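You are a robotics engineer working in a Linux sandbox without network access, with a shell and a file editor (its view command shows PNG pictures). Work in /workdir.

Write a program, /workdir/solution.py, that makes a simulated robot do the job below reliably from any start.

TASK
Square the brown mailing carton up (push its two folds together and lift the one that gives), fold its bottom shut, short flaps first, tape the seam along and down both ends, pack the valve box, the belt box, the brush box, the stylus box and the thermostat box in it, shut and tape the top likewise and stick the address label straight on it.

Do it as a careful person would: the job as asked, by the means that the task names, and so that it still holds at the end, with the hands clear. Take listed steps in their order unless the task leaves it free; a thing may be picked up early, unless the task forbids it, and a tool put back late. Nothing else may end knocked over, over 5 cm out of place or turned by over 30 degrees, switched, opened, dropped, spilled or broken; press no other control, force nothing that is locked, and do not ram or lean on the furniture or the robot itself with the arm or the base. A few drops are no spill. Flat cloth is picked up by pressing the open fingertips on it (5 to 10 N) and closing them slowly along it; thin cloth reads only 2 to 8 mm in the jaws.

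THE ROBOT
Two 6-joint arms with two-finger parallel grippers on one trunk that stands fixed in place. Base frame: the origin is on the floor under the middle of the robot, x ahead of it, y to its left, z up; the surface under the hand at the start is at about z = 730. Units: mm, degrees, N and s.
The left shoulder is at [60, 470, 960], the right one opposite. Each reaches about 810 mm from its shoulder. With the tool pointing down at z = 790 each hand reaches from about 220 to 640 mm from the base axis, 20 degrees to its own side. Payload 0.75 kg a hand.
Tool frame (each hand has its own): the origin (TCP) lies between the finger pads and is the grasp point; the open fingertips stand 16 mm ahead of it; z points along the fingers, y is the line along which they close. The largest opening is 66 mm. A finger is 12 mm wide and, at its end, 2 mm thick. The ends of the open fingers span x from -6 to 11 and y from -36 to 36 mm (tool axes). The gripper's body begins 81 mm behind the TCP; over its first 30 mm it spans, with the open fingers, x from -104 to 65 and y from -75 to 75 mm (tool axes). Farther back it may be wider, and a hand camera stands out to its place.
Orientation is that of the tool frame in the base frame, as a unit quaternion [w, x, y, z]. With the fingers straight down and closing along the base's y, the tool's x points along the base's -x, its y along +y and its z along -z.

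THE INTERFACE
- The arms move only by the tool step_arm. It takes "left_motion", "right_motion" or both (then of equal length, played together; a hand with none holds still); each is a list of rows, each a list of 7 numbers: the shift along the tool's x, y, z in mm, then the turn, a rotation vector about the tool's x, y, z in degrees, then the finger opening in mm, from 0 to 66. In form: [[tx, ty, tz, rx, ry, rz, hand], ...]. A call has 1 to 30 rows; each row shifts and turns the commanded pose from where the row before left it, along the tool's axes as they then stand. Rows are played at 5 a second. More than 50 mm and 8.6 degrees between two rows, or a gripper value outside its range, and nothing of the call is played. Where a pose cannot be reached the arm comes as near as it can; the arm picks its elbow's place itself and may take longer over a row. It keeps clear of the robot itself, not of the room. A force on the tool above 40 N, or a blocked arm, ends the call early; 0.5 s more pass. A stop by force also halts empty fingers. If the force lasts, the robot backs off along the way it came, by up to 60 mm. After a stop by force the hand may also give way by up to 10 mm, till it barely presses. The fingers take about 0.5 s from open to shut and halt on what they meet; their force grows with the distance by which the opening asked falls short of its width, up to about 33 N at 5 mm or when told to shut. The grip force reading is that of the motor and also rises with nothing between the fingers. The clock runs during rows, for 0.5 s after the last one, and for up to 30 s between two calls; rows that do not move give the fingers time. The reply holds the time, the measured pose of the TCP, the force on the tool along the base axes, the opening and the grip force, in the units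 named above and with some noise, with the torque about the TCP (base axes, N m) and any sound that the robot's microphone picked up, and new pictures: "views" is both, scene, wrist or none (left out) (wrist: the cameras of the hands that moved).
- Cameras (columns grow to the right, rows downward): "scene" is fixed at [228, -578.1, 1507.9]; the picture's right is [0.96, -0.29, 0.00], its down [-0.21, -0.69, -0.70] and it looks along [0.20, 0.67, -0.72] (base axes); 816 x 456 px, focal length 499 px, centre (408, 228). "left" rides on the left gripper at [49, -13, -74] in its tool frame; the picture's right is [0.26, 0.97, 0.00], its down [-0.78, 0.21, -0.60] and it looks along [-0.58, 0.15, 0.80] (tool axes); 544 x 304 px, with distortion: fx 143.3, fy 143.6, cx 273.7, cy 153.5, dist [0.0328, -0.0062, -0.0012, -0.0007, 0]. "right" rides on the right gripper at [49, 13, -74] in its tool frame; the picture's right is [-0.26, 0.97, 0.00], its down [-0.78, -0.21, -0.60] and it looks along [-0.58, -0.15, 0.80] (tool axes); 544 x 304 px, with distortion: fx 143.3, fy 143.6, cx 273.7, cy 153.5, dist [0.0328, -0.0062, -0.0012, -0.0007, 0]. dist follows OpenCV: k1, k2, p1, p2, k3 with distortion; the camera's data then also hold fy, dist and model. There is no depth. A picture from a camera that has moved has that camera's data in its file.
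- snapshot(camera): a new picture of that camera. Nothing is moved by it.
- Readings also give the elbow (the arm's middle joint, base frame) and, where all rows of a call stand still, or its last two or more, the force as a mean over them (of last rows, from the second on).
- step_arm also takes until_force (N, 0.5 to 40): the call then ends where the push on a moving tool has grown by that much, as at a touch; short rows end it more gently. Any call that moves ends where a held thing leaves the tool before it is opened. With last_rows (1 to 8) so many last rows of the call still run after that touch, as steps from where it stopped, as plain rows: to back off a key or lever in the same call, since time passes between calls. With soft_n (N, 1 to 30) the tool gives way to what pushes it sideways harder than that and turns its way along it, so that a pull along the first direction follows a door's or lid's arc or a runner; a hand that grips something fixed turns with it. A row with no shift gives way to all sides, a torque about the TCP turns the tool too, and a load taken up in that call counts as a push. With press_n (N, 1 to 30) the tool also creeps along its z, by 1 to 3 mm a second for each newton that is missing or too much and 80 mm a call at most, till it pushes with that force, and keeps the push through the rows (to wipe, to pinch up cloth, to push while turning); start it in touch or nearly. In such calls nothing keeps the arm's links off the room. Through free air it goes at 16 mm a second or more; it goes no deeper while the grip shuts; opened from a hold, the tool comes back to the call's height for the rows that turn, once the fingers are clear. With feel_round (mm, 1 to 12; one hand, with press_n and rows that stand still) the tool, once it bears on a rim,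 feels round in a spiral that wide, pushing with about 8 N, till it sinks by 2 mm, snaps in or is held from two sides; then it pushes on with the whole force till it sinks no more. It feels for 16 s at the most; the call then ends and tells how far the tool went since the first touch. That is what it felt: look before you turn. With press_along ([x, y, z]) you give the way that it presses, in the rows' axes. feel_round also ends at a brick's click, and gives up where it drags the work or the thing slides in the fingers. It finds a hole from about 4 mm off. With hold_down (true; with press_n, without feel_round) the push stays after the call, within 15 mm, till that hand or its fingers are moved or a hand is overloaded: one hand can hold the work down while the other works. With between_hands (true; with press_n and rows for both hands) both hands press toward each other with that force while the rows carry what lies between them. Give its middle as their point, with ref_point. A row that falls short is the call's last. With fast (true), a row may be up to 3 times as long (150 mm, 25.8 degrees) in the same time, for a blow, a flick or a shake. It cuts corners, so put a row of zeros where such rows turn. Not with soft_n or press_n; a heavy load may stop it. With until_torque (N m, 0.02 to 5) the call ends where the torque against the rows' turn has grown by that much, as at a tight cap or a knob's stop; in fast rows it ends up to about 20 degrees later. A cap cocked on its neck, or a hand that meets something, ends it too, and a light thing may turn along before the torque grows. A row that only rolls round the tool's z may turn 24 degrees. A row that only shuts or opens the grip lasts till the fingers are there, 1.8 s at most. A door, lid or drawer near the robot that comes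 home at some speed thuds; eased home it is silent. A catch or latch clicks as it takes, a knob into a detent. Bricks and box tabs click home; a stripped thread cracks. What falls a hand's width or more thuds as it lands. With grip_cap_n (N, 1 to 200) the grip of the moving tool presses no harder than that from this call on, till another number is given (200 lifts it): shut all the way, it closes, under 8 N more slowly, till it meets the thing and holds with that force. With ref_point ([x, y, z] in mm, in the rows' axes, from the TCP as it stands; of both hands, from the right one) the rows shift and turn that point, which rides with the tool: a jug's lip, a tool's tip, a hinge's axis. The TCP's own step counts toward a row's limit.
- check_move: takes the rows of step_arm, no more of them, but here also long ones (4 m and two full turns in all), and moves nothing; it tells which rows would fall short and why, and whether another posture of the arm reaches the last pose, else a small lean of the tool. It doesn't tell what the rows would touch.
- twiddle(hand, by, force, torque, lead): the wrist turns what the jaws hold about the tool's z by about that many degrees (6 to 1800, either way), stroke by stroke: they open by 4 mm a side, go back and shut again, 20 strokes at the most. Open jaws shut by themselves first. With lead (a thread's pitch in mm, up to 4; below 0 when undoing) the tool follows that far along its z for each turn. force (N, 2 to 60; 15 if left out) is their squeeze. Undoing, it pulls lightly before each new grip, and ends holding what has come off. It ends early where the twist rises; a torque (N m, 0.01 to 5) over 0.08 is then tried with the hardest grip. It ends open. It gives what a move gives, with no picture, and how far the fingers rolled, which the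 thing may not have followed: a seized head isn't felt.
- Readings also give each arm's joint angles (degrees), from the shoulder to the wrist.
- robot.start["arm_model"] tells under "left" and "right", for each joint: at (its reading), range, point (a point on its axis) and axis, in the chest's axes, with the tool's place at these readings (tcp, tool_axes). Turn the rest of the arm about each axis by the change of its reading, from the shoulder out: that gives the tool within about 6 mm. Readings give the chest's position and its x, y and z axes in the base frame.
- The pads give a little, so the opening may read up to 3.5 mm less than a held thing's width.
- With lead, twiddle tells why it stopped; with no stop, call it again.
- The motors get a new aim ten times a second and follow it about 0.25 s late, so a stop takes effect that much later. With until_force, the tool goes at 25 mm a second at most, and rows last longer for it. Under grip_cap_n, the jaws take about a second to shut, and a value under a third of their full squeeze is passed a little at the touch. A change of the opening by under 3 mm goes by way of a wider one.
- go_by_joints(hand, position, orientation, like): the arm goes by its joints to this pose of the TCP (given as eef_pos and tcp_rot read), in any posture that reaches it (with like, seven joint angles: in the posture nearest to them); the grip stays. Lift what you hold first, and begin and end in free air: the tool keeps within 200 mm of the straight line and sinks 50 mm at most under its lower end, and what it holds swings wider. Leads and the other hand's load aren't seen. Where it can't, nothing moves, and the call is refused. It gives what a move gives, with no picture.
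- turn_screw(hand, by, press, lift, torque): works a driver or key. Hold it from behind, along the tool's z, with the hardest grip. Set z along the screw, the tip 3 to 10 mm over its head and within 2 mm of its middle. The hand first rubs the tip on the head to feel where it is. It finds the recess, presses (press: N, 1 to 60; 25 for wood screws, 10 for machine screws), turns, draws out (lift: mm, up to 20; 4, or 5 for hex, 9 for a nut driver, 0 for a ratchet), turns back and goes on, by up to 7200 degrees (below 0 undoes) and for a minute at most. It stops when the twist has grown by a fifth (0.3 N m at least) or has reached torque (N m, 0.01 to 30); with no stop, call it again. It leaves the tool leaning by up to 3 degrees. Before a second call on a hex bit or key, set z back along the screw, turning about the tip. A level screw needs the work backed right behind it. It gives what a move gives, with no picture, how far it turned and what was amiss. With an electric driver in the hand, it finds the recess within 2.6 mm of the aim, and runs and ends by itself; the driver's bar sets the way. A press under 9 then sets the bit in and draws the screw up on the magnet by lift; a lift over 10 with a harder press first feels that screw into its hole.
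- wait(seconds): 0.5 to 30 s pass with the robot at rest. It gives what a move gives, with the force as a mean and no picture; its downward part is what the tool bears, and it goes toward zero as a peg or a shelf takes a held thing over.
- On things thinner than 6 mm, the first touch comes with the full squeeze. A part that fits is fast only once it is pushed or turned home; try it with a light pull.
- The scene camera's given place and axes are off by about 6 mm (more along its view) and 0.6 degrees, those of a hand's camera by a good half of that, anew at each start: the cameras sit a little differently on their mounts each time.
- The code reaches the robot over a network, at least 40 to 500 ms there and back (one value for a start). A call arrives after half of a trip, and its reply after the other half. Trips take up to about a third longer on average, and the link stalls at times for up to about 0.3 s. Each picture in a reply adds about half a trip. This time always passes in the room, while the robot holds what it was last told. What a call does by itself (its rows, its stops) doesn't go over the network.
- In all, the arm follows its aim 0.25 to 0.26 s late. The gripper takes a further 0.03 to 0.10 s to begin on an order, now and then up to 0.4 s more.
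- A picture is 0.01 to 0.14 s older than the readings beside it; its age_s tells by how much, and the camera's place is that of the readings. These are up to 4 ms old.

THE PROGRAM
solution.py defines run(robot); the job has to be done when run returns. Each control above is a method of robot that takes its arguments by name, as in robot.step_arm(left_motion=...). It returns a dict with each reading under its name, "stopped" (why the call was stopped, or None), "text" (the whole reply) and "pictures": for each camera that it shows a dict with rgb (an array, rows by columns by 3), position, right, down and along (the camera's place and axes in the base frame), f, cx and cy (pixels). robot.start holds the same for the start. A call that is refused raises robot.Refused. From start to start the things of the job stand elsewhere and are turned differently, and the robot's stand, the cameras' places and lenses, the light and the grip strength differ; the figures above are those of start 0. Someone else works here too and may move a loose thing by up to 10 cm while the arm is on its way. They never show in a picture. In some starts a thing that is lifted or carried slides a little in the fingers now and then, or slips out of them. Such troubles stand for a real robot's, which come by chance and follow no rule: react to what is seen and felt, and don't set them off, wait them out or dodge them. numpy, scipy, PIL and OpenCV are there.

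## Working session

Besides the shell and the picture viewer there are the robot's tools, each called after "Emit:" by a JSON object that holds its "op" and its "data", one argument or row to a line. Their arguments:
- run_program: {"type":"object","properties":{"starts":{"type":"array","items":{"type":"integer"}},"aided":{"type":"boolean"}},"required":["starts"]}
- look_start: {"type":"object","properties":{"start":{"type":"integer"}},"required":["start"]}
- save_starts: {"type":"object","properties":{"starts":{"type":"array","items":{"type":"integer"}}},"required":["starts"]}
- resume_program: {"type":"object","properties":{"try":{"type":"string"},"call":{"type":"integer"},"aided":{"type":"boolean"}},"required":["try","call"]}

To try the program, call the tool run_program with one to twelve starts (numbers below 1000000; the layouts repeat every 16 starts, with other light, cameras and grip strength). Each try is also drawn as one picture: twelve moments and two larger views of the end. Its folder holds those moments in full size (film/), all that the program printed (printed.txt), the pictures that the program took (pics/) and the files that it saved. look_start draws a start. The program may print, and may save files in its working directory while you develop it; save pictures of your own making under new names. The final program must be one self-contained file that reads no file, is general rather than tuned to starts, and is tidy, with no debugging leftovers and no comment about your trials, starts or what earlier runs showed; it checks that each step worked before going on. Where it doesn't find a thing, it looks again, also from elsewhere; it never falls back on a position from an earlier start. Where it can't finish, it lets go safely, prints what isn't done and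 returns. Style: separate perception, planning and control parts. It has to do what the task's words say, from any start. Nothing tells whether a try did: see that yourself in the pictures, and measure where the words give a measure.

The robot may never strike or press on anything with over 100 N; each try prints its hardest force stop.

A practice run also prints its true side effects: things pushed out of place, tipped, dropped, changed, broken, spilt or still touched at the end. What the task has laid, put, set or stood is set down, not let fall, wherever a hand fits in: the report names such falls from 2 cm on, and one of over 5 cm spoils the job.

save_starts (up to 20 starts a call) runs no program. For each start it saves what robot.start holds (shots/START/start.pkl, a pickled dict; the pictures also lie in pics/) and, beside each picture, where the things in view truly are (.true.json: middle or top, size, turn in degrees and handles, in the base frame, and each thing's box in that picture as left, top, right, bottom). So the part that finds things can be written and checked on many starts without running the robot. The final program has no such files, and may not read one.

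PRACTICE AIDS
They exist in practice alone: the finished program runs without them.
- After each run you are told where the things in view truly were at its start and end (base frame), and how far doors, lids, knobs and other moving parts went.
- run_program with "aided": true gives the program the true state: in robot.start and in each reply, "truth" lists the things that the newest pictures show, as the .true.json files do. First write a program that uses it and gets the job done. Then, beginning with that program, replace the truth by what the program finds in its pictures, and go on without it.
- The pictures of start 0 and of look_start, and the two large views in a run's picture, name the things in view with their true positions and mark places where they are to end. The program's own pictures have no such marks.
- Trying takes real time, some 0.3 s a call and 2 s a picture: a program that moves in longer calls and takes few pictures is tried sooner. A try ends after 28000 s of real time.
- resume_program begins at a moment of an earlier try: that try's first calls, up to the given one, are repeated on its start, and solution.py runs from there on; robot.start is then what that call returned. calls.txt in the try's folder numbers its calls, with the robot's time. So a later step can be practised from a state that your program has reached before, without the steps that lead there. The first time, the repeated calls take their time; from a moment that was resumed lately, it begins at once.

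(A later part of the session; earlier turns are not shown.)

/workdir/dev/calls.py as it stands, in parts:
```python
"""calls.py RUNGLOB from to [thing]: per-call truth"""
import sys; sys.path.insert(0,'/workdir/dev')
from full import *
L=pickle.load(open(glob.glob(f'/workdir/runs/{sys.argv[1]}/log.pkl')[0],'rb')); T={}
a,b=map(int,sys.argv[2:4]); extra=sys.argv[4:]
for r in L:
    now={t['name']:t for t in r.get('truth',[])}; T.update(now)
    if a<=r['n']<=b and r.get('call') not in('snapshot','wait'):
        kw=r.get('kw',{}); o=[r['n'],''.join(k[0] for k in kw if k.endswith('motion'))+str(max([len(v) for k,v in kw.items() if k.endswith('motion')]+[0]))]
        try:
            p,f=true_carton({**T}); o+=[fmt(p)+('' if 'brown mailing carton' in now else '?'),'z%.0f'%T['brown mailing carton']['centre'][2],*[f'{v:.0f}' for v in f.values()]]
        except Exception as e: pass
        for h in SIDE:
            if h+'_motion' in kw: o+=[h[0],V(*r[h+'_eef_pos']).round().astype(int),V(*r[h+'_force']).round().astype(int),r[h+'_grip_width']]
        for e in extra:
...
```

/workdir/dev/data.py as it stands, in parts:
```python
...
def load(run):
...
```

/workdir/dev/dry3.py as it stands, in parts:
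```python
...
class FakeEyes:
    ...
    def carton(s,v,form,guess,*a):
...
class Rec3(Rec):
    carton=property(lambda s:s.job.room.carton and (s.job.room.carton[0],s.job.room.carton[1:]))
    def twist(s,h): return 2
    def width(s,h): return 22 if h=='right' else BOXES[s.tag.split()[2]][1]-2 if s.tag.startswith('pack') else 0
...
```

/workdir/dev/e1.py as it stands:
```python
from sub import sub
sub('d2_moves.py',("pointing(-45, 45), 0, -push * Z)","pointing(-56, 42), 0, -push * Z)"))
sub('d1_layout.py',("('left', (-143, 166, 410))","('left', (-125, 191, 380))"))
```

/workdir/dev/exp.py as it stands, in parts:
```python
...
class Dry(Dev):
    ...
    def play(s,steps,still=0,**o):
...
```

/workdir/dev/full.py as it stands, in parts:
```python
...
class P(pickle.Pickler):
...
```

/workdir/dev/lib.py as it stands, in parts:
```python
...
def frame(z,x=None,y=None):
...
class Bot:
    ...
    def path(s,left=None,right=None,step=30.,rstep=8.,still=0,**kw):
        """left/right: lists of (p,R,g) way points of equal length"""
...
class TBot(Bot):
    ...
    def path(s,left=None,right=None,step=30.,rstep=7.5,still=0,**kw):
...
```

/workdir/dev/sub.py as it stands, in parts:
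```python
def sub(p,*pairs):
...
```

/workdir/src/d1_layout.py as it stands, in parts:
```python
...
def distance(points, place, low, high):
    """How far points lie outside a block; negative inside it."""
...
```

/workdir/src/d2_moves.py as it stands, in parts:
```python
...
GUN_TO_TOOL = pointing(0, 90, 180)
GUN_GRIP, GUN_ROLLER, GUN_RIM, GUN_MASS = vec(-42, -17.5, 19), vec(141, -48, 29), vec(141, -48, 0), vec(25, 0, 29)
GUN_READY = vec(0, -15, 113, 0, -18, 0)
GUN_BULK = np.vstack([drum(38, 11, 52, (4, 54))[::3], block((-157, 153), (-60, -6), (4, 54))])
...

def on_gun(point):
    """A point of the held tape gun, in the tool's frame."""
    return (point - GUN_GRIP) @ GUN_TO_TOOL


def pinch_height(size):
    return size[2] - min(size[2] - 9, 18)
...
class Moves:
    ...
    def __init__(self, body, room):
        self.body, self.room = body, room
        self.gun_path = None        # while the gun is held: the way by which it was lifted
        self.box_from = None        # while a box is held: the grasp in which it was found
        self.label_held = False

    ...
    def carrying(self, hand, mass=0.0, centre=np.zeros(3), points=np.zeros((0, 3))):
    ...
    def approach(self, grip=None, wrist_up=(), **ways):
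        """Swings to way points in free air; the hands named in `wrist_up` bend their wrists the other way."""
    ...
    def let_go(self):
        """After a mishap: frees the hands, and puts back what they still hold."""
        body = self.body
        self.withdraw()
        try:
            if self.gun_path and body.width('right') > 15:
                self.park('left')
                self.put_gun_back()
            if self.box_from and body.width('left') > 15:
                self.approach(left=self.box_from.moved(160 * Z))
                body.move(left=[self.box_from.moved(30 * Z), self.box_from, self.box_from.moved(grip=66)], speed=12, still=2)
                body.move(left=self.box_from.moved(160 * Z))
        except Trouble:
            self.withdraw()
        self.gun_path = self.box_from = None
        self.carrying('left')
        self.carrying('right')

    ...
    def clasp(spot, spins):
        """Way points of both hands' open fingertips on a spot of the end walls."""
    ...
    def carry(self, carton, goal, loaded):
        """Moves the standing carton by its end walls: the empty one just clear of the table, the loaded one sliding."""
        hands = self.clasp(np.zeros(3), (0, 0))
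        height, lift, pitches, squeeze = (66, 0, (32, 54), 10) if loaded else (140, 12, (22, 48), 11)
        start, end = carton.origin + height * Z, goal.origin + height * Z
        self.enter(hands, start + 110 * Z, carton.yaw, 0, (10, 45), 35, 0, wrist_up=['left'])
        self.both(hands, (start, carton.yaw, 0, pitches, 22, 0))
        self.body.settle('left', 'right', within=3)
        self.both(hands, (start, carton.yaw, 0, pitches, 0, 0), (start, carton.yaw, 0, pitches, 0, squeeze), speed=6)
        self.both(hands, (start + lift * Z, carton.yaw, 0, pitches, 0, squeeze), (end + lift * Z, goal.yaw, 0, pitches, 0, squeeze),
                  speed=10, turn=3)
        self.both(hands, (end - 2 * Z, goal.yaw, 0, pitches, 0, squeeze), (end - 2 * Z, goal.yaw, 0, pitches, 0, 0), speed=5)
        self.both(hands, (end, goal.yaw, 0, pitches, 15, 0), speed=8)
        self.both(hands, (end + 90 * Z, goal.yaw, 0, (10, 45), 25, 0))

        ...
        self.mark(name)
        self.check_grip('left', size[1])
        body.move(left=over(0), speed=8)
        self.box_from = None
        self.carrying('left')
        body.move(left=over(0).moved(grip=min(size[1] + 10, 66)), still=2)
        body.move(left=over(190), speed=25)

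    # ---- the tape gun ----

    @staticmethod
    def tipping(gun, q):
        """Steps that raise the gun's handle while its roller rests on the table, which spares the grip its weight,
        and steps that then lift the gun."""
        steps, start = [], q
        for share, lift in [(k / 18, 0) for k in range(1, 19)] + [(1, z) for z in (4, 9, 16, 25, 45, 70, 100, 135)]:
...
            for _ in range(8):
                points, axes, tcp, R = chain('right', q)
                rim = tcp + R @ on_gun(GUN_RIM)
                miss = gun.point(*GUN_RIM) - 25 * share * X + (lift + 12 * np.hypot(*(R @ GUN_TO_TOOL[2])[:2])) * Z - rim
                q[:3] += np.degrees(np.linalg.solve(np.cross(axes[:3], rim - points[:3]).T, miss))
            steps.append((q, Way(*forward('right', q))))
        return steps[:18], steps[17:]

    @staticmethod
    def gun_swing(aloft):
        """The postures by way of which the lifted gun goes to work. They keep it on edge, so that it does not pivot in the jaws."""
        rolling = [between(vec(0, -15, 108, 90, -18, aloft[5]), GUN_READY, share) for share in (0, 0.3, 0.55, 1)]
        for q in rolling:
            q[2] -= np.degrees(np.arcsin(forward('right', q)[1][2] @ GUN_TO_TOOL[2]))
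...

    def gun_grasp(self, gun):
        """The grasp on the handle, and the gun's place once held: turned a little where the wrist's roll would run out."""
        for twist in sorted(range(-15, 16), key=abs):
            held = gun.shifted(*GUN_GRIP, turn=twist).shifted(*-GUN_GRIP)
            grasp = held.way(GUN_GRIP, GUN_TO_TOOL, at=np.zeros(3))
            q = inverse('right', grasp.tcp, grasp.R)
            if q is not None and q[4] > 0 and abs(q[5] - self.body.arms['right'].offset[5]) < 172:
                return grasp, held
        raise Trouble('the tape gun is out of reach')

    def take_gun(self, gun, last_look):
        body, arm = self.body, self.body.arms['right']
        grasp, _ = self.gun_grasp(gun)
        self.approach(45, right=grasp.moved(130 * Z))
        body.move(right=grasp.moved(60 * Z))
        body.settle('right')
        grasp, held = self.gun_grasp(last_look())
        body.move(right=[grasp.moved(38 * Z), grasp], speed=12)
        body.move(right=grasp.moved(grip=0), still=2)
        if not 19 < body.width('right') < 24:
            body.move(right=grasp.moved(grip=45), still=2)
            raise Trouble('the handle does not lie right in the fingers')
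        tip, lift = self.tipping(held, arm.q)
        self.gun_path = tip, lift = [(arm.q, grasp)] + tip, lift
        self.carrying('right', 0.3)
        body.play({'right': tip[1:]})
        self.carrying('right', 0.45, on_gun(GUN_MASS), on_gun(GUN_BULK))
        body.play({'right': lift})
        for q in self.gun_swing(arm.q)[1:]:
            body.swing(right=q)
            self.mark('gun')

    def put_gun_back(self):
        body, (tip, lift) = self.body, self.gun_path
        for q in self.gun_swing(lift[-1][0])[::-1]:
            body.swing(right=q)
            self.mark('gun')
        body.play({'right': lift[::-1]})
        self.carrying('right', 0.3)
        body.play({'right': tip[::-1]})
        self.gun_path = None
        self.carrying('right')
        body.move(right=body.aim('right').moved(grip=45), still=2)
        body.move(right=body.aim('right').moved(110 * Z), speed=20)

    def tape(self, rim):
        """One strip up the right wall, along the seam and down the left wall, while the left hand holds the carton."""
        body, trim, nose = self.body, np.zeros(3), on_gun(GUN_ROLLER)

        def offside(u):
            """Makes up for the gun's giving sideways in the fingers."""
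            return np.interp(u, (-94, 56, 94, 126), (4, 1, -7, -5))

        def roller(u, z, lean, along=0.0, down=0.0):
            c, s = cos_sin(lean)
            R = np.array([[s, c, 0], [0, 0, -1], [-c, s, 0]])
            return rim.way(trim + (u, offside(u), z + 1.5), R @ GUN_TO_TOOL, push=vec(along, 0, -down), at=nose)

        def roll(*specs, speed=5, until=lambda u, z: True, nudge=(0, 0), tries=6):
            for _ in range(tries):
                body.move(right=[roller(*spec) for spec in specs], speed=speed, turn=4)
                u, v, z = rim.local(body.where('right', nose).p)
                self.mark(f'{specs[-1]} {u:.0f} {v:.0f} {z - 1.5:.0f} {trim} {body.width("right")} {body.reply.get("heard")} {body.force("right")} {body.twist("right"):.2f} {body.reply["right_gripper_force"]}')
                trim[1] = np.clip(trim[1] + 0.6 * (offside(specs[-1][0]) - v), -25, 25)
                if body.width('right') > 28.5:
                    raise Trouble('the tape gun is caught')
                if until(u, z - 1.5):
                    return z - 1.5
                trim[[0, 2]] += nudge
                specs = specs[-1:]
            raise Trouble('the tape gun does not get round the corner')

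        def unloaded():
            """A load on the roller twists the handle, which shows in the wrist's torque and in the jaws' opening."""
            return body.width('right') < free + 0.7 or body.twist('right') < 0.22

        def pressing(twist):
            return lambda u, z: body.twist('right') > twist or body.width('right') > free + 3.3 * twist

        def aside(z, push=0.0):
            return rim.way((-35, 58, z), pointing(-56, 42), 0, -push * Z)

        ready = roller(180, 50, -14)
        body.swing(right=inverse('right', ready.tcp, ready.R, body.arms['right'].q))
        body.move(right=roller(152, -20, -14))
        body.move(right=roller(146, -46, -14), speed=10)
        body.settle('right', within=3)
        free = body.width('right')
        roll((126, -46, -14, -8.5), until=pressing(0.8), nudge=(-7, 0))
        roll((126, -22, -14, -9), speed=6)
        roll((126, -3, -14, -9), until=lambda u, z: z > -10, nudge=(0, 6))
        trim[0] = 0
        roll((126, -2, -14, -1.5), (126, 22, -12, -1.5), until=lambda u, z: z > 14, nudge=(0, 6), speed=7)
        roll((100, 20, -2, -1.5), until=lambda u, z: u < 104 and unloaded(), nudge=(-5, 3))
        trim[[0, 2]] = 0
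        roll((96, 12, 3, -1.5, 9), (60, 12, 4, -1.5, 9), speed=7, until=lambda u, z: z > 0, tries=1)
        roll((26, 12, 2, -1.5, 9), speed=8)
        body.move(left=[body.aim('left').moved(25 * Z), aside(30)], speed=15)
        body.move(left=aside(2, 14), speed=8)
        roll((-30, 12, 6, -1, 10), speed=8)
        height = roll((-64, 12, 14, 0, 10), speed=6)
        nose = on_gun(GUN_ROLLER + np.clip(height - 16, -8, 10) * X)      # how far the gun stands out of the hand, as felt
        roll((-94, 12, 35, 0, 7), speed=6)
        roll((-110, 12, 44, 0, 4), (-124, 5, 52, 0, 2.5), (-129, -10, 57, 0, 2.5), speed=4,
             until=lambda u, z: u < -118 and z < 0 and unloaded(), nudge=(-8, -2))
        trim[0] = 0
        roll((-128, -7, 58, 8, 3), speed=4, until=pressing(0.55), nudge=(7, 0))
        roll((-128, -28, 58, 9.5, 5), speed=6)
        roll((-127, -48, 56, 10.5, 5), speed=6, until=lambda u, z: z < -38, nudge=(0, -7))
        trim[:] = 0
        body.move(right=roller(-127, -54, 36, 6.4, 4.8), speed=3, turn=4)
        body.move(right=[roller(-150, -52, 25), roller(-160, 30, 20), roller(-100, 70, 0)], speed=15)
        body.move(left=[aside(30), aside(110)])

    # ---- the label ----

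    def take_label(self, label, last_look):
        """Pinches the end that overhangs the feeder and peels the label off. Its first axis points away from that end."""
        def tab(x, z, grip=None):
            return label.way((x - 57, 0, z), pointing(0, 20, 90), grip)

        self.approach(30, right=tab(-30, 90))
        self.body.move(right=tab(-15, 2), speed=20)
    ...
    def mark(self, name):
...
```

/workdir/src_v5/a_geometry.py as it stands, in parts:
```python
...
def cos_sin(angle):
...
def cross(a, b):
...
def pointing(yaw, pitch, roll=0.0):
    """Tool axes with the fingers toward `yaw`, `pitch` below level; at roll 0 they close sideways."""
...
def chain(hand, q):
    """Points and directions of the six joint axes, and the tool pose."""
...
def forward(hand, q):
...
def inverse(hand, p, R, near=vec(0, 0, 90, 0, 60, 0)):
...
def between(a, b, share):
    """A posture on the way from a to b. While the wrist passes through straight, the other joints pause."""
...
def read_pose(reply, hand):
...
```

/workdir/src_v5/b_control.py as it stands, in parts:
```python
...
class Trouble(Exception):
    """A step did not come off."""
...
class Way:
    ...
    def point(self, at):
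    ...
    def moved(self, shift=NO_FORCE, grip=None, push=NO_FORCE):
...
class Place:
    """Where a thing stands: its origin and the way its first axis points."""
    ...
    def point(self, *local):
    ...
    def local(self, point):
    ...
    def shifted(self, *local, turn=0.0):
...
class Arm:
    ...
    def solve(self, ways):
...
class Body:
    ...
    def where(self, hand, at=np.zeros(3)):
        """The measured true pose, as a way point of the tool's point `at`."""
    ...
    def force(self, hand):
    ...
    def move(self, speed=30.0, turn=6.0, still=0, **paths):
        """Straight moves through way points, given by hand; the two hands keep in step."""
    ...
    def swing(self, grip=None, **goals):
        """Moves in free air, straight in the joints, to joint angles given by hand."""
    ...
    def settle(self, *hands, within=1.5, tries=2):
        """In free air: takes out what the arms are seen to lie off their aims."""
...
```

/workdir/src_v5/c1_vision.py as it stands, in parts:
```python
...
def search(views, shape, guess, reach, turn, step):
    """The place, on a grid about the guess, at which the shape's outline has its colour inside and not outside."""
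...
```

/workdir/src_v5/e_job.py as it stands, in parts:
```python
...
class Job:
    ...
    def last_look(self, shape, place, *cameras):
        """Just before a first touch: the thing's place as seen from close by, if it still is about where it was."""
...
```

```bash
cd /workdir/dev; python3 gunlog.py 072_start33 183 191; python3 gunlog.py 071_start25 222 230; python3 gunlog.py 071_start25 476 484; python3 calls.py 073_start29 196 220 | cut -c1-60 | awk 'NR%3==0'; cat > selfc.py <<'E'
from full import *
import re
slab=(Place(TABLE_Z*Z,0),(-400,-700,-100),(175,700,103))
bad=[];good=[]
for d in sorted(glob.glob('/workdir/runs/0[67]*')):
    try: L=pickle.load(open(d+'/log.pkl','rb'))
    except Exception: continue
    for r in L:
        if 'left_eef_pos' not in r: continue
        for h in SIDE:
            p,R=read_pose(r,h); P=p+GRIPPER@R.T; dd=distance(P,*slab); k=dd.argmin()
            m=re.search(h+r' hand out of reach.*?\((.*)\)',r['text'])
            if m: bad.append((d[-11:],r['n'],h,round(dd[k]),GRIPPER[k],P[k].round(),m[1][-75:]))
            elif dd[k]<32: good.append((round(dd[k]),d[-11:],r['n'],h,GRIPPER[k],P[k].round()))
for b in bad:
    if 'body' in b[-1]: print(*b)
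print(len(bad),len(good))
for h in SIDE:
    for g in sorted([g for g in good if g[3]==h],key=lambda g:g[0])[:14]: print(*g)
E
timeout 500 python3 selfc.py
```

```text
183 [-128    0  -17] lean 56 side 4 yaw -4 21.7 (416,-32,-56.0) rip
184 [-125    1  -19] lean 55 side 6 yaw -7 22.8 (416,-32,-56.0) rip
185 [-124    6  -52] lean 52 side 9 yaw -12 23.5 (416,-32,-56.0) rip
186 [-122   15  -75] lean 49 side 11 yaw -16 23.9 (416,-32,-56.0) 
187 [-144   18  -74] lean 30 side 2 yaw -5 24.2 (416,-33,-56.0) 
188 [-102   18   64] lean -1 side -1 yaw 111 21.8 (416,-33,-56.0) snap
189 [-100   16   62] lean -0 side -1 yaw 111 21.5 (416,-33,-56.0) 
190 [-102   14   64] lean -1 side -1 yaw 109 21.5 (416,-33,-56.0) 
222 [-133    1  -23] lean 52 side 2 yaw -2 21.6 (382,-27,-51.0) rip
223 [-125    4  -22] lean 51 side 3 yaw -4 23.0 (383,-27,-51.0) rip
224 [-124    4  -51] lean 50 side 4 yaw -4 22.8 (383,-27,-51.0) rip
225 [-124    5  -76] lean 49 side 3 yaw -4 22.8 (383,-27,-51.0) 
226 [-141   -1  -70] lean 30 side 2 yaw -3 22.9 (384,-29,-51.0) 
227 [-107   14   58] lean -0 side -2 yaw 94 21.8 (384,-29,-51.0) snap
228 [-106   11   57] lean -0 side -2 yaw 94 21.8 (385,-28,-51.0) 
229 [-107   11   58] lean -0 side -2 yaw 93 21.8 (385,-28,-51.0) 
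476 [-130   -6  -22] lean 51 side 1 yaw -1 21.7 (377,-30,-56.0) rip
477 [-127   -8  -27] lean 48 side 6 yaw -7 23.8 (377,-30,-56.0) rip
478 [-127  -15  -57] lean 47 side 8 yaw -10 23.8 (377,-30,-56.0) rip, snap, rip
479 [-126  -18  -78] lean 47 side 8 yaw -10 23.6 (378,-31,-56.0) snap
480 [-150  -21  -69] lean 27 side 5 yaw -9 23.6 (378,-31,-56.0) 
481 [-99  24  64] lean 1 side -6 yaw 91 21.7 (378,-31,-56.0) 
482 [-101   25   63] lean 0 side -6 yaw 90 21.7 (378,-31,-56.0) 
483 [-102   23   63] lean -0 side -5 yaw 90 21.7 (378,-31,-56.0) 
199 r6 (414,-31,-54.0) z861 2 96 93 90 90 r [ 517 -152 1070]
202 r3 (414,-31,-54.0) z861 2 96 93 90 90 r [ 529 -168 1089]
205 r5 (414,-31,-54.0) z861 2 96 93 90 90 r [ 518 -152 1078]
208 r5 (414,-31,-54.0) z861 2 96 93 90 90 r [ 518 -152 1079]
211 r5 (414,-31,-54.0) z862 2 96 93 90 90 r [ 521 -160 1079]
214 r5 (414,-30,-54.0) z861 2 96 93 90 90 r [ 527 -168 1079]
220 r4 (414,-28,-53.0) z861 2 96 93 90 90 r [ 530 -171 1060]
072_start20 596 left -1 [ 15. -75. -81.] [171.  99. 832.] row 2: the arm would meet the robot's body; short by 5.0 mm and 1.0 degrees
072_start35 466 left 5 [ 15. -75. -81.] [168. 139. 838.] ow 4: the arm would meet the robot's body; short by 14.0 mm and 3.0 degrees
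072_start35 498 left 5 [ 15. -75. -81.] [165. 133. 838.] ow 4: the arm would meet the robot's body; short by 12.0 mm and 3.0 degrees
072_start35 532 left 5 [ 15. -75. -81.] [165. 132. 838.] ow 4: the arm would meet the robot's body; short by 13.0 mm and 3.0 degrees
072_start35 566 left 6 [ 15. -75. -81.] [163. 132. 839.] ow 4: the arm would meet the robot's body; short by 12.0 mm and 3.0 degrees
20 198
-1 072_start20 595 left [ 15. -75. -81.] [171. 102. 832.]
0 072_start35 392 left [ 15. -75. -81.] [175. 106. 832.]
0 072_start35 393 left [ 15. -75. -81.] [167. 119. 833.]
1 072_start35 391 left [ 15. -75. -81.] [176. 109. 833.]
5 072_start35 467 left [ 15. -75. -81.] [168. 139. 838.]
5 072_start35 468 left [ 15. -75. -81.] [167. 139. 838.]
5 072_start35 499 left [ 15. -75. -81.] [165. 133. 838.]
5 072_start35 500 left [ 15. -75. -81.] [165. 133. 838.]
5 072_start35 533 left [ 15. -75. -81.] [165. 132. 838.]
5 072_start35 534 left [ 15. -75. -81.] [165. 132. 838.]
5 072_start35 567 left [ 15. -75. -81.] [163. 132. 838.]
5 072_start35 568 left [ 15. -75. -81.] [163. 132. 838.]
7 072_start20 362 left [ 65. -25. -66.] [161. 201. 840.]
8 072_start20 361 left [ 65. -25. -66.] [149. 219. 841.]
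-2 065_start25 252 right [ -6. -35.  16.] [163.  48. 831.]
-1 065_start25 251 right [ -6. -35.  16.] [163.  48. 832.]
1 072_start20 578 right [ -6. -35.  16.] [137.  -5. 834.]
2 070_start20 382 right [ -6. -35.  16.] [126.  -8. 835.]
3 070_start20 257 right [ 11. -35.  16.] [178.  51. 829.]
3 070_start20 408 right [ -6. -35.  16.] [142. -35. 836.]
3 070_start26 350 right [ -6. -35.  16.] [176.  -7. 835.]
3 071_start25 267 right [ 11. -35.  16.] [177.  60. 835.]
4 070_start20 256 right [ 11. -35.  16.] [179.  51. 830.]
4 072_start34 495 right [ -6. -35.  16.] [128.  52. 837.]
4 072_start35 373 right [ -6. -35.  16.] [147.  34. 837.]
5 070_start20 446 right [ 11. -35.  16.] [180.  54. 835.]
5 070_start20 447 right [ 11. -35.  16.] [179.  55. 835.]
5 072_start31 331 right [ 11. -35.  16.] [179.  77. 836.]
```

```bash
cd /workdir/dev; python3 - <<'E'
import pickle
for s in (24,34,31,29):
    L=pickle.load(open(f'/workdir/runs/073_start{s}/log.pkl','rb'))
    print(s,[(r['n'],list(r['pictures'])[0][0]) for r in L if r.get('pictures') and r['n']>140])
E
python3 pics.py 1 3 073_start24:182,202,233 073_start34:162,182,213 073_start29:196,216,247
```

```text
24 [(152, 'l'), (153, 'r'), (160, 'r'), (163, 'r'), (168, 'r'), (178, 'r'), (182, 'r'), (202, 'r'), (203, 's'), (204, 'r'), (233, 'r'), (234, 's'), (235, 'r'), (242, 'r')]
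34 [(141, 'r'), (144, 'r'), (148, 'r'), (158, 'r'), (162, 'r'), (182, 'r'), (183, 's'), (184, 'r'), (213, 'r'), (214, 's'), (215, 'r'), (222, 'r')]
31 [(141, 'r'), (148, 'r'), (151, 'r'), (156, 'r'), (166, 'r'), (171, 'r'), (191, 'r'), (192, 's'), (193, 'r'), (222, 'r'), (223, 's'), (224, 'r'), (231, 'r')]
29 [(149, 'l'), (150, 'r'), (163, 'l'), (164, 'r'), (170, 'r'), (173, 'r'), (176, 'r'), (181, 'r'), (191, 'r'), (196, 'r'), (216, 'r'), (217, 's'), (218, 'r'), (247, 'r'), (248, 's'), (249, 'r'), (256, 'r')]
```

View /workdir/viz/m.png

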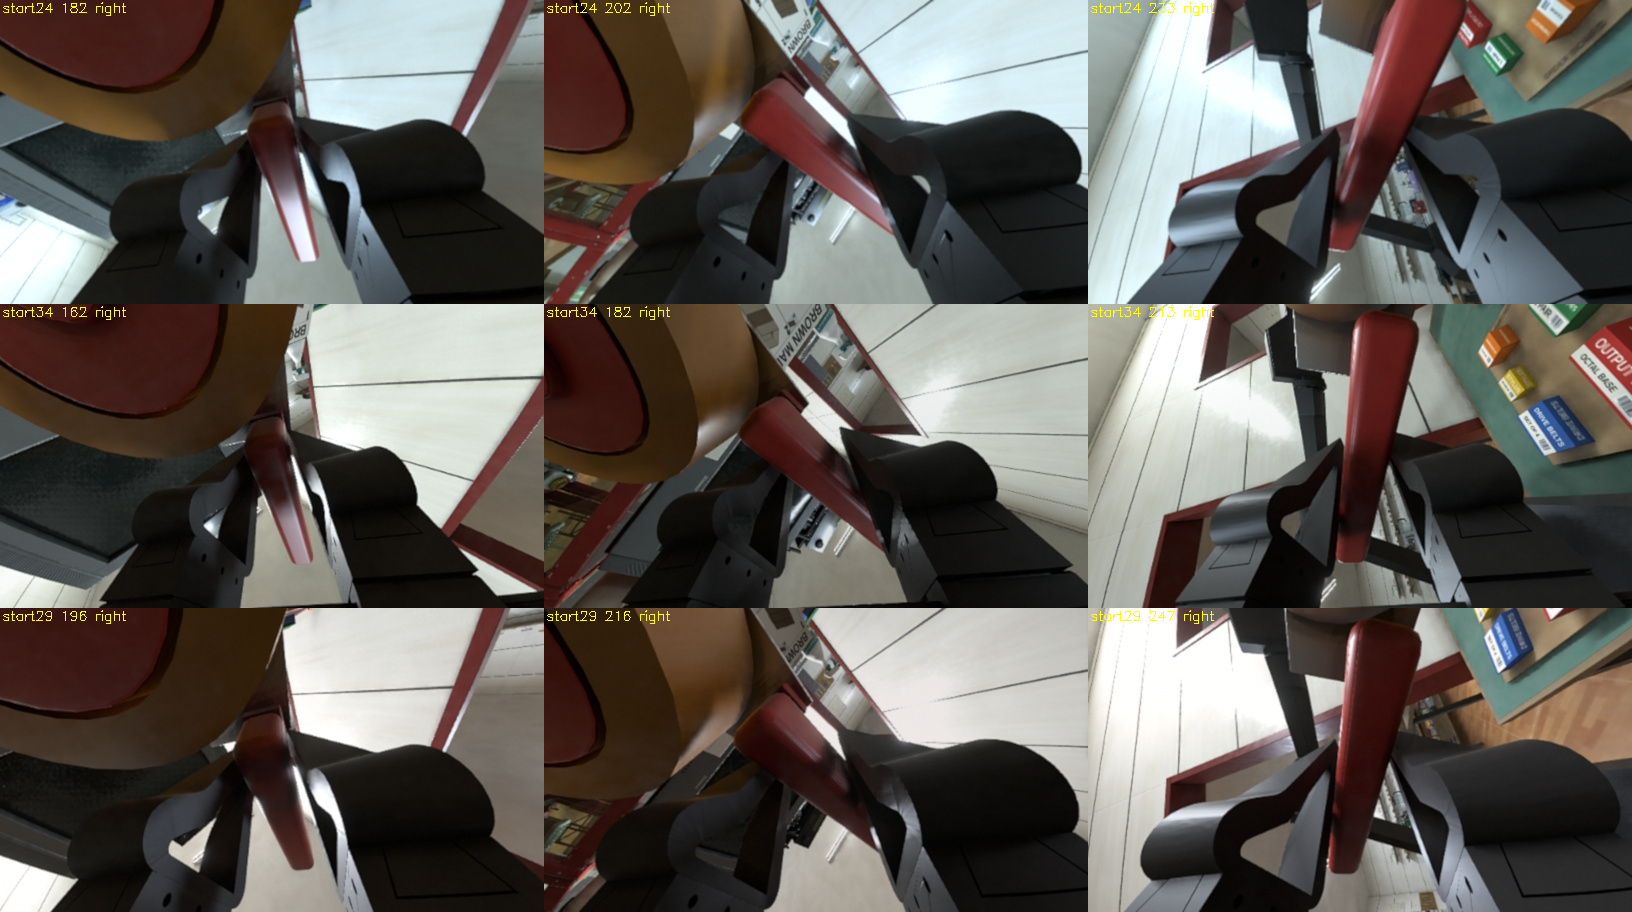

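```bash
cd /workdir/dev; python3 - <<'E'
p='/workdir/src/d2_moves.py'; s=open(p).read()
a=s.index('    # ---- the tape gun ----'); b=s.index('    # ---- the label ----')
new='''    # ---- the tape gun ----

    def on_gun(self, point, pry=0.0):
        """A point of the held gun in the tool's frame, with the hand turned by `pry` beyond the gun."""
        return (point - self.gun_grip) @ rz(pry) @ GUN_TO_TOOL

    def gun_grasp(self, gun):
        """The grasp on the handle, and the gun's place once held: turned a little where the wrist's roll would run out."""
        for twist in sorted(range(-18, 19), key=abs):
            held = gun.shifted(*self.gun_grip, turn=twist).shifted(*-self.gun_grip)
            grasp = held.way(self.gun_grip, GUN_TO_TOOL, at=np.zeros(3))
            q = inverse('right', grasp.tcp, grasp.R)
            if q is not None and q[4] > 0 and abs(q[5] - self.body.arms['right'].offset[5]) < 172:
                return grasp, held
        raise Trouble('the tape gun is out of reach')

    def tipping(self, grasp, gun):
        """Steps that raise the gun's handle while its roller rests on the table, which spares the grip its weight,
        and steps that then lift the gun."""
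        start = q = inverse('right', grasp.tcp, grasp.R)
        steps = [(q, grasp)]
        for share, lift in [(k / 18, 0) for k in range(1, 19)] + [(1, z) for z in (4, 9, 16, 25, 45, 70, 100, 135)]:
            q = vec(*q[:3], start[3] + (86 - start[3]) * share, start[4] + (88 - start[4]) * share, start[5])
            for _ in range(8):
                points, axes, tcp, R = chain('right', q)
                rim = tcp + R @ self.on_gun(GUN_RIM)
                miss = gun.point(*GUN_RIM) - 25 * share * X + (lift + 12 * np.hypot(*R[2, :2])) * Z - rim
                q[:3] += np.degrees(np.linalg.solve(np.cross(axes[:3], rim - points[:3]).T, miss))
            steps.append((q, Way(*forward('right', q))))
        return steps[:19], steps[18:]

    @staticmethod
    def gun_swing(aloft):
        """The postures by way of which the lifted gun goes to work. They keep it on edge, so that it does not pivot in the jaws."""
        rolling = [between(vec(0, -15, 108, 90, -18, aloft[5]), GUN_READY, share) for share in (0, 0.3, 0.55, 1)]
        for q in rolling:
            q[2] -= np.degrees(np.arcsin(forward('right', q)[1][2, 2]) * -1) * -1
        return [aloft, vec(aloft[0], -15, 108, 90, 70, aloft[5]), *rolling]

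    def take_gun(self, gun, last_look):
        body, self.gun_grip = self.body, GUN_GRIP
        grasp, _ = self.gun_grasp(gun)
        self.approach(45, right=grasp.moved(130 * Z))
        body.move(right=grasp.moved(60 * Z))
        body.settle('right')
        grasp, held = self.gun_grasp(last_look())
        body.move(right=[grasp.moved(38 * Z), grasp], speed=12)
        body.move(right=grasp.moved(grip=0), still=2)
        if not 19 < body.width('right') < 27:
            body.move(right=grasp.moved(grip=45), still=2)
            raise Trouble('the handle does not lie right in the fingers')
        tip, lift = self.tipping(grasp, held)
        self.gun_from = held
        self.carrying('right', 0.3)
        body.play({'right': tip[1:]})
        self.carrying('right', 0.45, self.on_gun(GUN_MASS), self.on_gun(GUN_BULK))
        body.play({'right': lift})
        for q in self.gun_swing(lift[-1][0])[1:]:
            body.swing(right=q)
            self.mark('gun')

    def put_gun_back(self):
        body = self.body
        tip, lift = self.tipping(*self.gun_grasp(self.gun_from))
        for q in self.gun_swing(lift[-1][0])[::-1]:
            body.swing(right=q)
            self.mark('gun')
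        body.play({'right': lift[::-1]})
        self.carrying('right', 0.3)
        body.play({'right': tip[::-1]})
        self.gun_from = None
        self.carrying('right')
        body.move(right=body.aim('right').moved(grip=45), still=2)
        body.move(right=body.aim('right').moved(110 * Z), speed=20)

    def tape(self, rim):
        """One strip up the right wall, along the seam and down the left wall, while the left hand holds the carton.
        On the walls the roller's load pries the jaws open. They hold more the wider they are pried, so the hand turns ever further."""
        body, trim = self.body, np.zeros(4)     # corrections to the roller's u, v and z, and to the pry

        def offside(u):
            """Makes up for the gun's giving sideways in the fingers."""
            return np.interp(u, (-94, 56, 94, 126), (3, 1, -6, -5))

        def roller(u, z, lean, down=0.0, pry=0.0):
            wall = -np.sign(u) * (pry > 0)
            pry = wall * (pry + trim[3])
            c, s = cos_sin(lean + pry)
            return rim.way(trim[:3] + (u, offside(u), z + 1.5), np.array([[s, c, 0], [0, 0, -1], [-c, s, 0]]) @ GUN_TO_TOOL,
                           push=vec(5 * wall, 0, -down), at=self.on_gun(GUN_ROLLER, pry))

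        def roll(*specs, speed=5, until=lambda u, z: True, nudge=(0, 0, 0, 0)):
            """Takes the roller through these poses, and nudges it on till it is felt to be there. Gives its height."""
            for _ in range(5):
                body.move(right=[roller(*spec) for spec in specs], speed=speed, turn=4 - 2 * (len(specs[-1]) > 4))
                u, v, z = rim.local(body.where('right', body.aim('right').at).p) - 1.5 * Z
                self.mark(f'{specs[-1]} {u:.0f} {v:.0f} {z:.0f} {trim} {body.width("right")} {body.reply.get("heard")} {body.force("right")} {body.twist("right"):.2f} {body.reply["right_gripper_force"]}')
                trim[1] = np.clip(trim[1] + 0.6 * (offside(specs[-1][0]) - v), -25, 25)
                if until(u, z):
                    return z
                trim[:] += nudge
                specs = specs[-1:]
            raise Trouble('the tape gun does not bear on the carton as it should')

        def press(twist, *spec):
            roll(spec, until=lambda u, z: body.twist('right') > twist, nudge=(0, 0, 0, 3))

        def aside(z, push=0.0):
            return rim.way((-35, 58, z), pointing(-56, 42), 0, -push * Z)

        ready = roller(180, 50, -6)
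        body.swing(right=inverse('right', ready.tcp, ready.R, body.arms['right'].q))
        body.move(right=roller(152, -20, -6))
        body.move(right=roller(142, -44, -3), speed=10)
        body.settle('right', within=3)
        for z, pry in (-44, 6), (-20, 10), (2, 14):
            press(0.88, 126, z, 0, 0, pry)
        trim[3] = 0
        roll((128, 2, -2), (129, 32, -3), until=lambda u, z: z > 25, nudge=(0, 0, 6, 0), speed=7)
        roll((101, 31, 2), until=lambda u, z: u < 106 and body.twist('right') < 0.25, nudge=(-5, 0, 3, 0))
        trim[[0, 2]] = 0
        if roll((99, 18, 4, 9), (60, 18, 4, 9), speed=7) < 0:
            raise Trouble('the tape gun has missed the carton')
        roll((26, 18, 2, 9), speed=8)
        body.move(left=[body.aim('left').moved(25 * Z), aside(30)], speed=15)
        body.move(left=aside(2, 14), speed=8)
        roll((-30, 18, 6, 9), speed=8)
        slip = np.clip(roll((-64, 18, 9, 9), speed=6) - 15, -8, 25)      # how far the gun has slid out of the hand, as felt
        self.gun_grip = self.gun_grip - slip * X
        self.carrying('right', 0.45, self.on_gun(GUN_MASS), self.on_gun(GUN_BULK))
        roll((-101, 12, 9, 9))
        roll((-102, 16, 12), (-113, 20, 30), (-131, 15, 45), (-139, -5, 50), speed=6,
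             until=lambda u, z: u < -130 and z < 2 and body.twist('right') < 0.25, nudge=(-6, 0, -2, 0))
        trim[[0, 2]] = 0
        for z, pry in (-6, 5), (-28, 9), (-50, 13):
            press(0.62, -126, z, 50, 0, pry)
        body.move(right=[roller(-152, -42, 42, 0, 13), roller(-165, 35, 35), roller(-100, 75, 0)], speed=12)
        body.move(left=[aside(30), aside(110)])

'''
new=new.replace("np.degrees(np.arcsin(forward('right', q)[1][2, 2]) * -1) * -1","np.degrees(np.arcsin(forward('right', q)[1][2] @ GUN_TO_TOOL[2]))")
s=s[:a]+new+s[b:]
open(p,'w').write(s)
from sub import sub
sub('d2_moves.py',
('''def on_gun(point):
    """A point of the held tape gun, in the tool's frame."""
    return (point - GUN_GRIP) @ GUN_TO_TOOL


''',''),
("        self.gun_path = None        # while the gun is held: the way by which it was lifted\n","        self.gun_from = None        # while the gun is held: the place from which it was lifted\n        self.gun_grip = GUN_GRIP    # the point of its handle that lies between the fingers\n"),
("if self.gun_path and body","if self.gun_from and body"),
("self.gun_path = self.box_from = None","self.gun_from = self.box_from = None"),
("vec(-42, -17.5, 19)","vec(-42, -17.5, 20)"),
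('''        hands = self.clasp(np.zeros(3), (0, 0))
        height, lift, pitches, squeeze = (66, 0, (32, 54), 10) if loaded else (140, 12, (22, 48), 11)''','''        hands = self.clasp(vec(0, 20 * loaded, 0), (0, 0))
        height, lift, pitches, squeeze = (70, 0, (39, 54), 10) if loaded else (140, 12, (22, 48), 11)'''))
E
python3 - <<'E'
import sys; sys.path.insert(0,'/workdir/dev')
from exp import *
print(GUN_TO_TOOL.round(2), (GUN_ROLLER-GUN_GRIP)@rz(10), rz(-10)@(GUN_ROLLER-GUN_GRIP))
E
sed -i 's/def twist(s,h): return 2/def twist(s,h): return 2 if s.arms[h].aim.push[:2].any() else 0/' dry3.py; (NOISE=1 timeout 550 python3 dry3.py 0 2 3 4 8 15 9 7 > /tmp/d1.txt 2>&1 &) ; timeout 500 python3 tchk.py 8 2 7 | tail -3 | cut -c1-200; sleep 100; cat /tmp/d1.txt
```

```text
[[ 1.  0.  0.]
 [ 0. -1.  0.]
 [ 0.  0. -1.]] [174.9 -61.8   9. ] [174.9 -61.8   9. ]
Traceback (most recent call last):
  File "/workdir/dev/dry3.py", line 1, in <module>
    from dry2 import *
  File "/workdir/dev/dry2.py", line 7, in <module>
    GUNP=on_gun(np.vstack([drum(38,11,52,(4,54))[::3],block((-157,-25),(-28,-6),(14,44)),drum(141,-48,12,(2,56))[::8]]))
         ^^^^^^
NameError: name 'on_gun' is not definedTraceback (most recent call last):
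  File "/workdir/dev/tchk.py", line 1, in <module>
    from dry3 import *
  File "/workdir/dev/dry3.py", line 1, in <module>
    from dry2 import *
  File "/workdir/dev/dry2.py", line 7, in <module>
    GUNP=on_gun(np.vstack([drum(38,11,52,(4,54))[::3],block((-157,-25),(-28,-6),(14,44)),drum(141,-48,12,(2,56))[::8]]))
         ^^^^^^
NameError: name 'on_gun' is not defined
```

```bash
cd /workdir/dev; sed -i 's/GUNP=on_gun(\(.*\))$/GUNP=(\1-GUN_GRIP)@GUN_TO_TOOL/' dry2.py; grep -n "on_gun\|gun_path" *.py | cut -c1-140; (NOISE=1 timeout 550 python3 dry3.py 0 2 3 4 8 15 9 7 > /tmp/d1.txt 2>&1 &) ; timeout 500 python3 tchk.py 8 2 7 | tail -3 | cut -c1-200; while pgrep -f dry3.py >/dev/null; do sleep 3; done; cat /tmp/d1.txt
```

```text
t_gunmass.py:19:        if (tcp+Rm@on_gun(GUN_ROLLER))[2]<775: continue
t_gunmass.py:21:        s0=a.lead(q,w,np.zeros(6)); a.load=(1.0,on_gun(GUN_MASS)); s1=a.lead(q,w,np.zeros(6))-s0
t_press.py:7:    q=read_joints(r,'right')+off; P,A,t,R=chain('right',q); p=t+R@on_gun(GUN_ROLLER)
time 847.1999999999995
spread_long_bo flare_long_flaps~ hands 0=24 2=24 3=24 4=24 8=24 15=24 9=24 7=24
spread_long_to flare_long_flaps~ hands 0=24 2=24 3=24 4=24 8=24 15=24 9=24 7=24
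square_carton_ square_up r:gun 2=8
fold_long_top_ fold r:slab 2=9 4=12 15=9
square_carton_ square_up r:handle 4=7 7=7
square_carton_ square_up l:board 15=7
square_carton_ square_up l:box 15=8Traceback (most recent call last):
  File "/workdir/dev/tchk.py", line 17, in <module>
    for k,s in enumerate(map(int,sys.argv[1:])): run1(s,k==0)
                                                 ~~~~^^^^^^^^
  File "/workdir/dev/tchk.py", line 14, in run1
    Q=L[(L[:,2]<z)&(L[:,2]>z-20)]; print(z,Q[ConvexHull(Q[:,:2]).vertices].round().tolist())
                                             ~~~~~~~~~~^^^^^^^^^
  File "scipy/spatial/_qhull.pyx", line 2492, in scipy.spatial._qhull.ConvexHull.__init__
  File "scipy/spatial/_qhull.pyx", line 356, in scipy.spatial._qhull._Qhull.__init__
scipy.spatial._qhull.QhullError: QH6154 Qhull precision error: Initial simplex is flat (facet 1 is coplanar with the interior point)

While executing:  | qhull i Qt
Options selected for Qhull 2020.2.r 2020/08/31:
  run-id 1077037443  incidence  Qtriangulate  _pre-merge  _zero-centrum
  _max-width 56  Error-roundoff 1.1e-13  _one-merge 5.6e-13
  _near-inside 2.8e-12  Visible-distance 2.2e-13  U-max-coplanar 2.2e-13
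  Width-outside 4.5e-13  _wide-facet 1.3e-12  _maxoutside 6.7e-13

The input to qhull appears to be less than 2 dimensional, or a
computation has overflowed.

Qhull could not construct a clearly convex simplex from points:
- p8(v3): 1.4e+02    22
- p2(v2): 1.5e+02    22
- p27(v1):    96    22

The center point is coplanar with a facet, or a vertex is coplanar
with a neighboring facet.  The maximum round off error for
computing distances is 1.1e-13.  The center point, facets and distances
to the center point are as follows:

center point    130.5       22

facet p2 p27 distance= -9.2e-14
facet p8 p27 distance= -1.1e-13
facet p8 p2 distance= -5.9e-13

These points either have a maximum or minimum x-coordinate, or
they maximize the determinant for k coordinates.  Trial points
are first selected from points that maximize a coordinate.

The min and max coordinates for each dimension are:
  0:     96.08     152.1  difference= 55.99
  1:        22        22  difference= 3.197e-13

If the input should be full dimensional, you have several options that
may determine an initial simplex:
  - use 'QJ'  to joggle the input and make it full dimensional
  - use 'QbB' to scale the points to the unit cube
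  - use 'QR0' to randomly rotate the input for different maximum points
  - use 'Qs'  to search all points for the initial simplex
  - use 'En'  to specify a maximum roundoff error less than 1.1e-13.
  - trace execution with 'T3' to see the determinant for each point.

If the input is lower dimensional:
  - use 'QJ' to joggle the input and make it full dimensional
  - use 'Qbk:0Bk:0' to delete coordinate k from the input.  You should
    pick the coordinate with the least range.  The hull will have the
    correct topology.
  - determine the flat containing the points, rotate the points
    into a coordinate plane, and delete the other coordinates.
  - add one or more points to make the input full dimensional.
```

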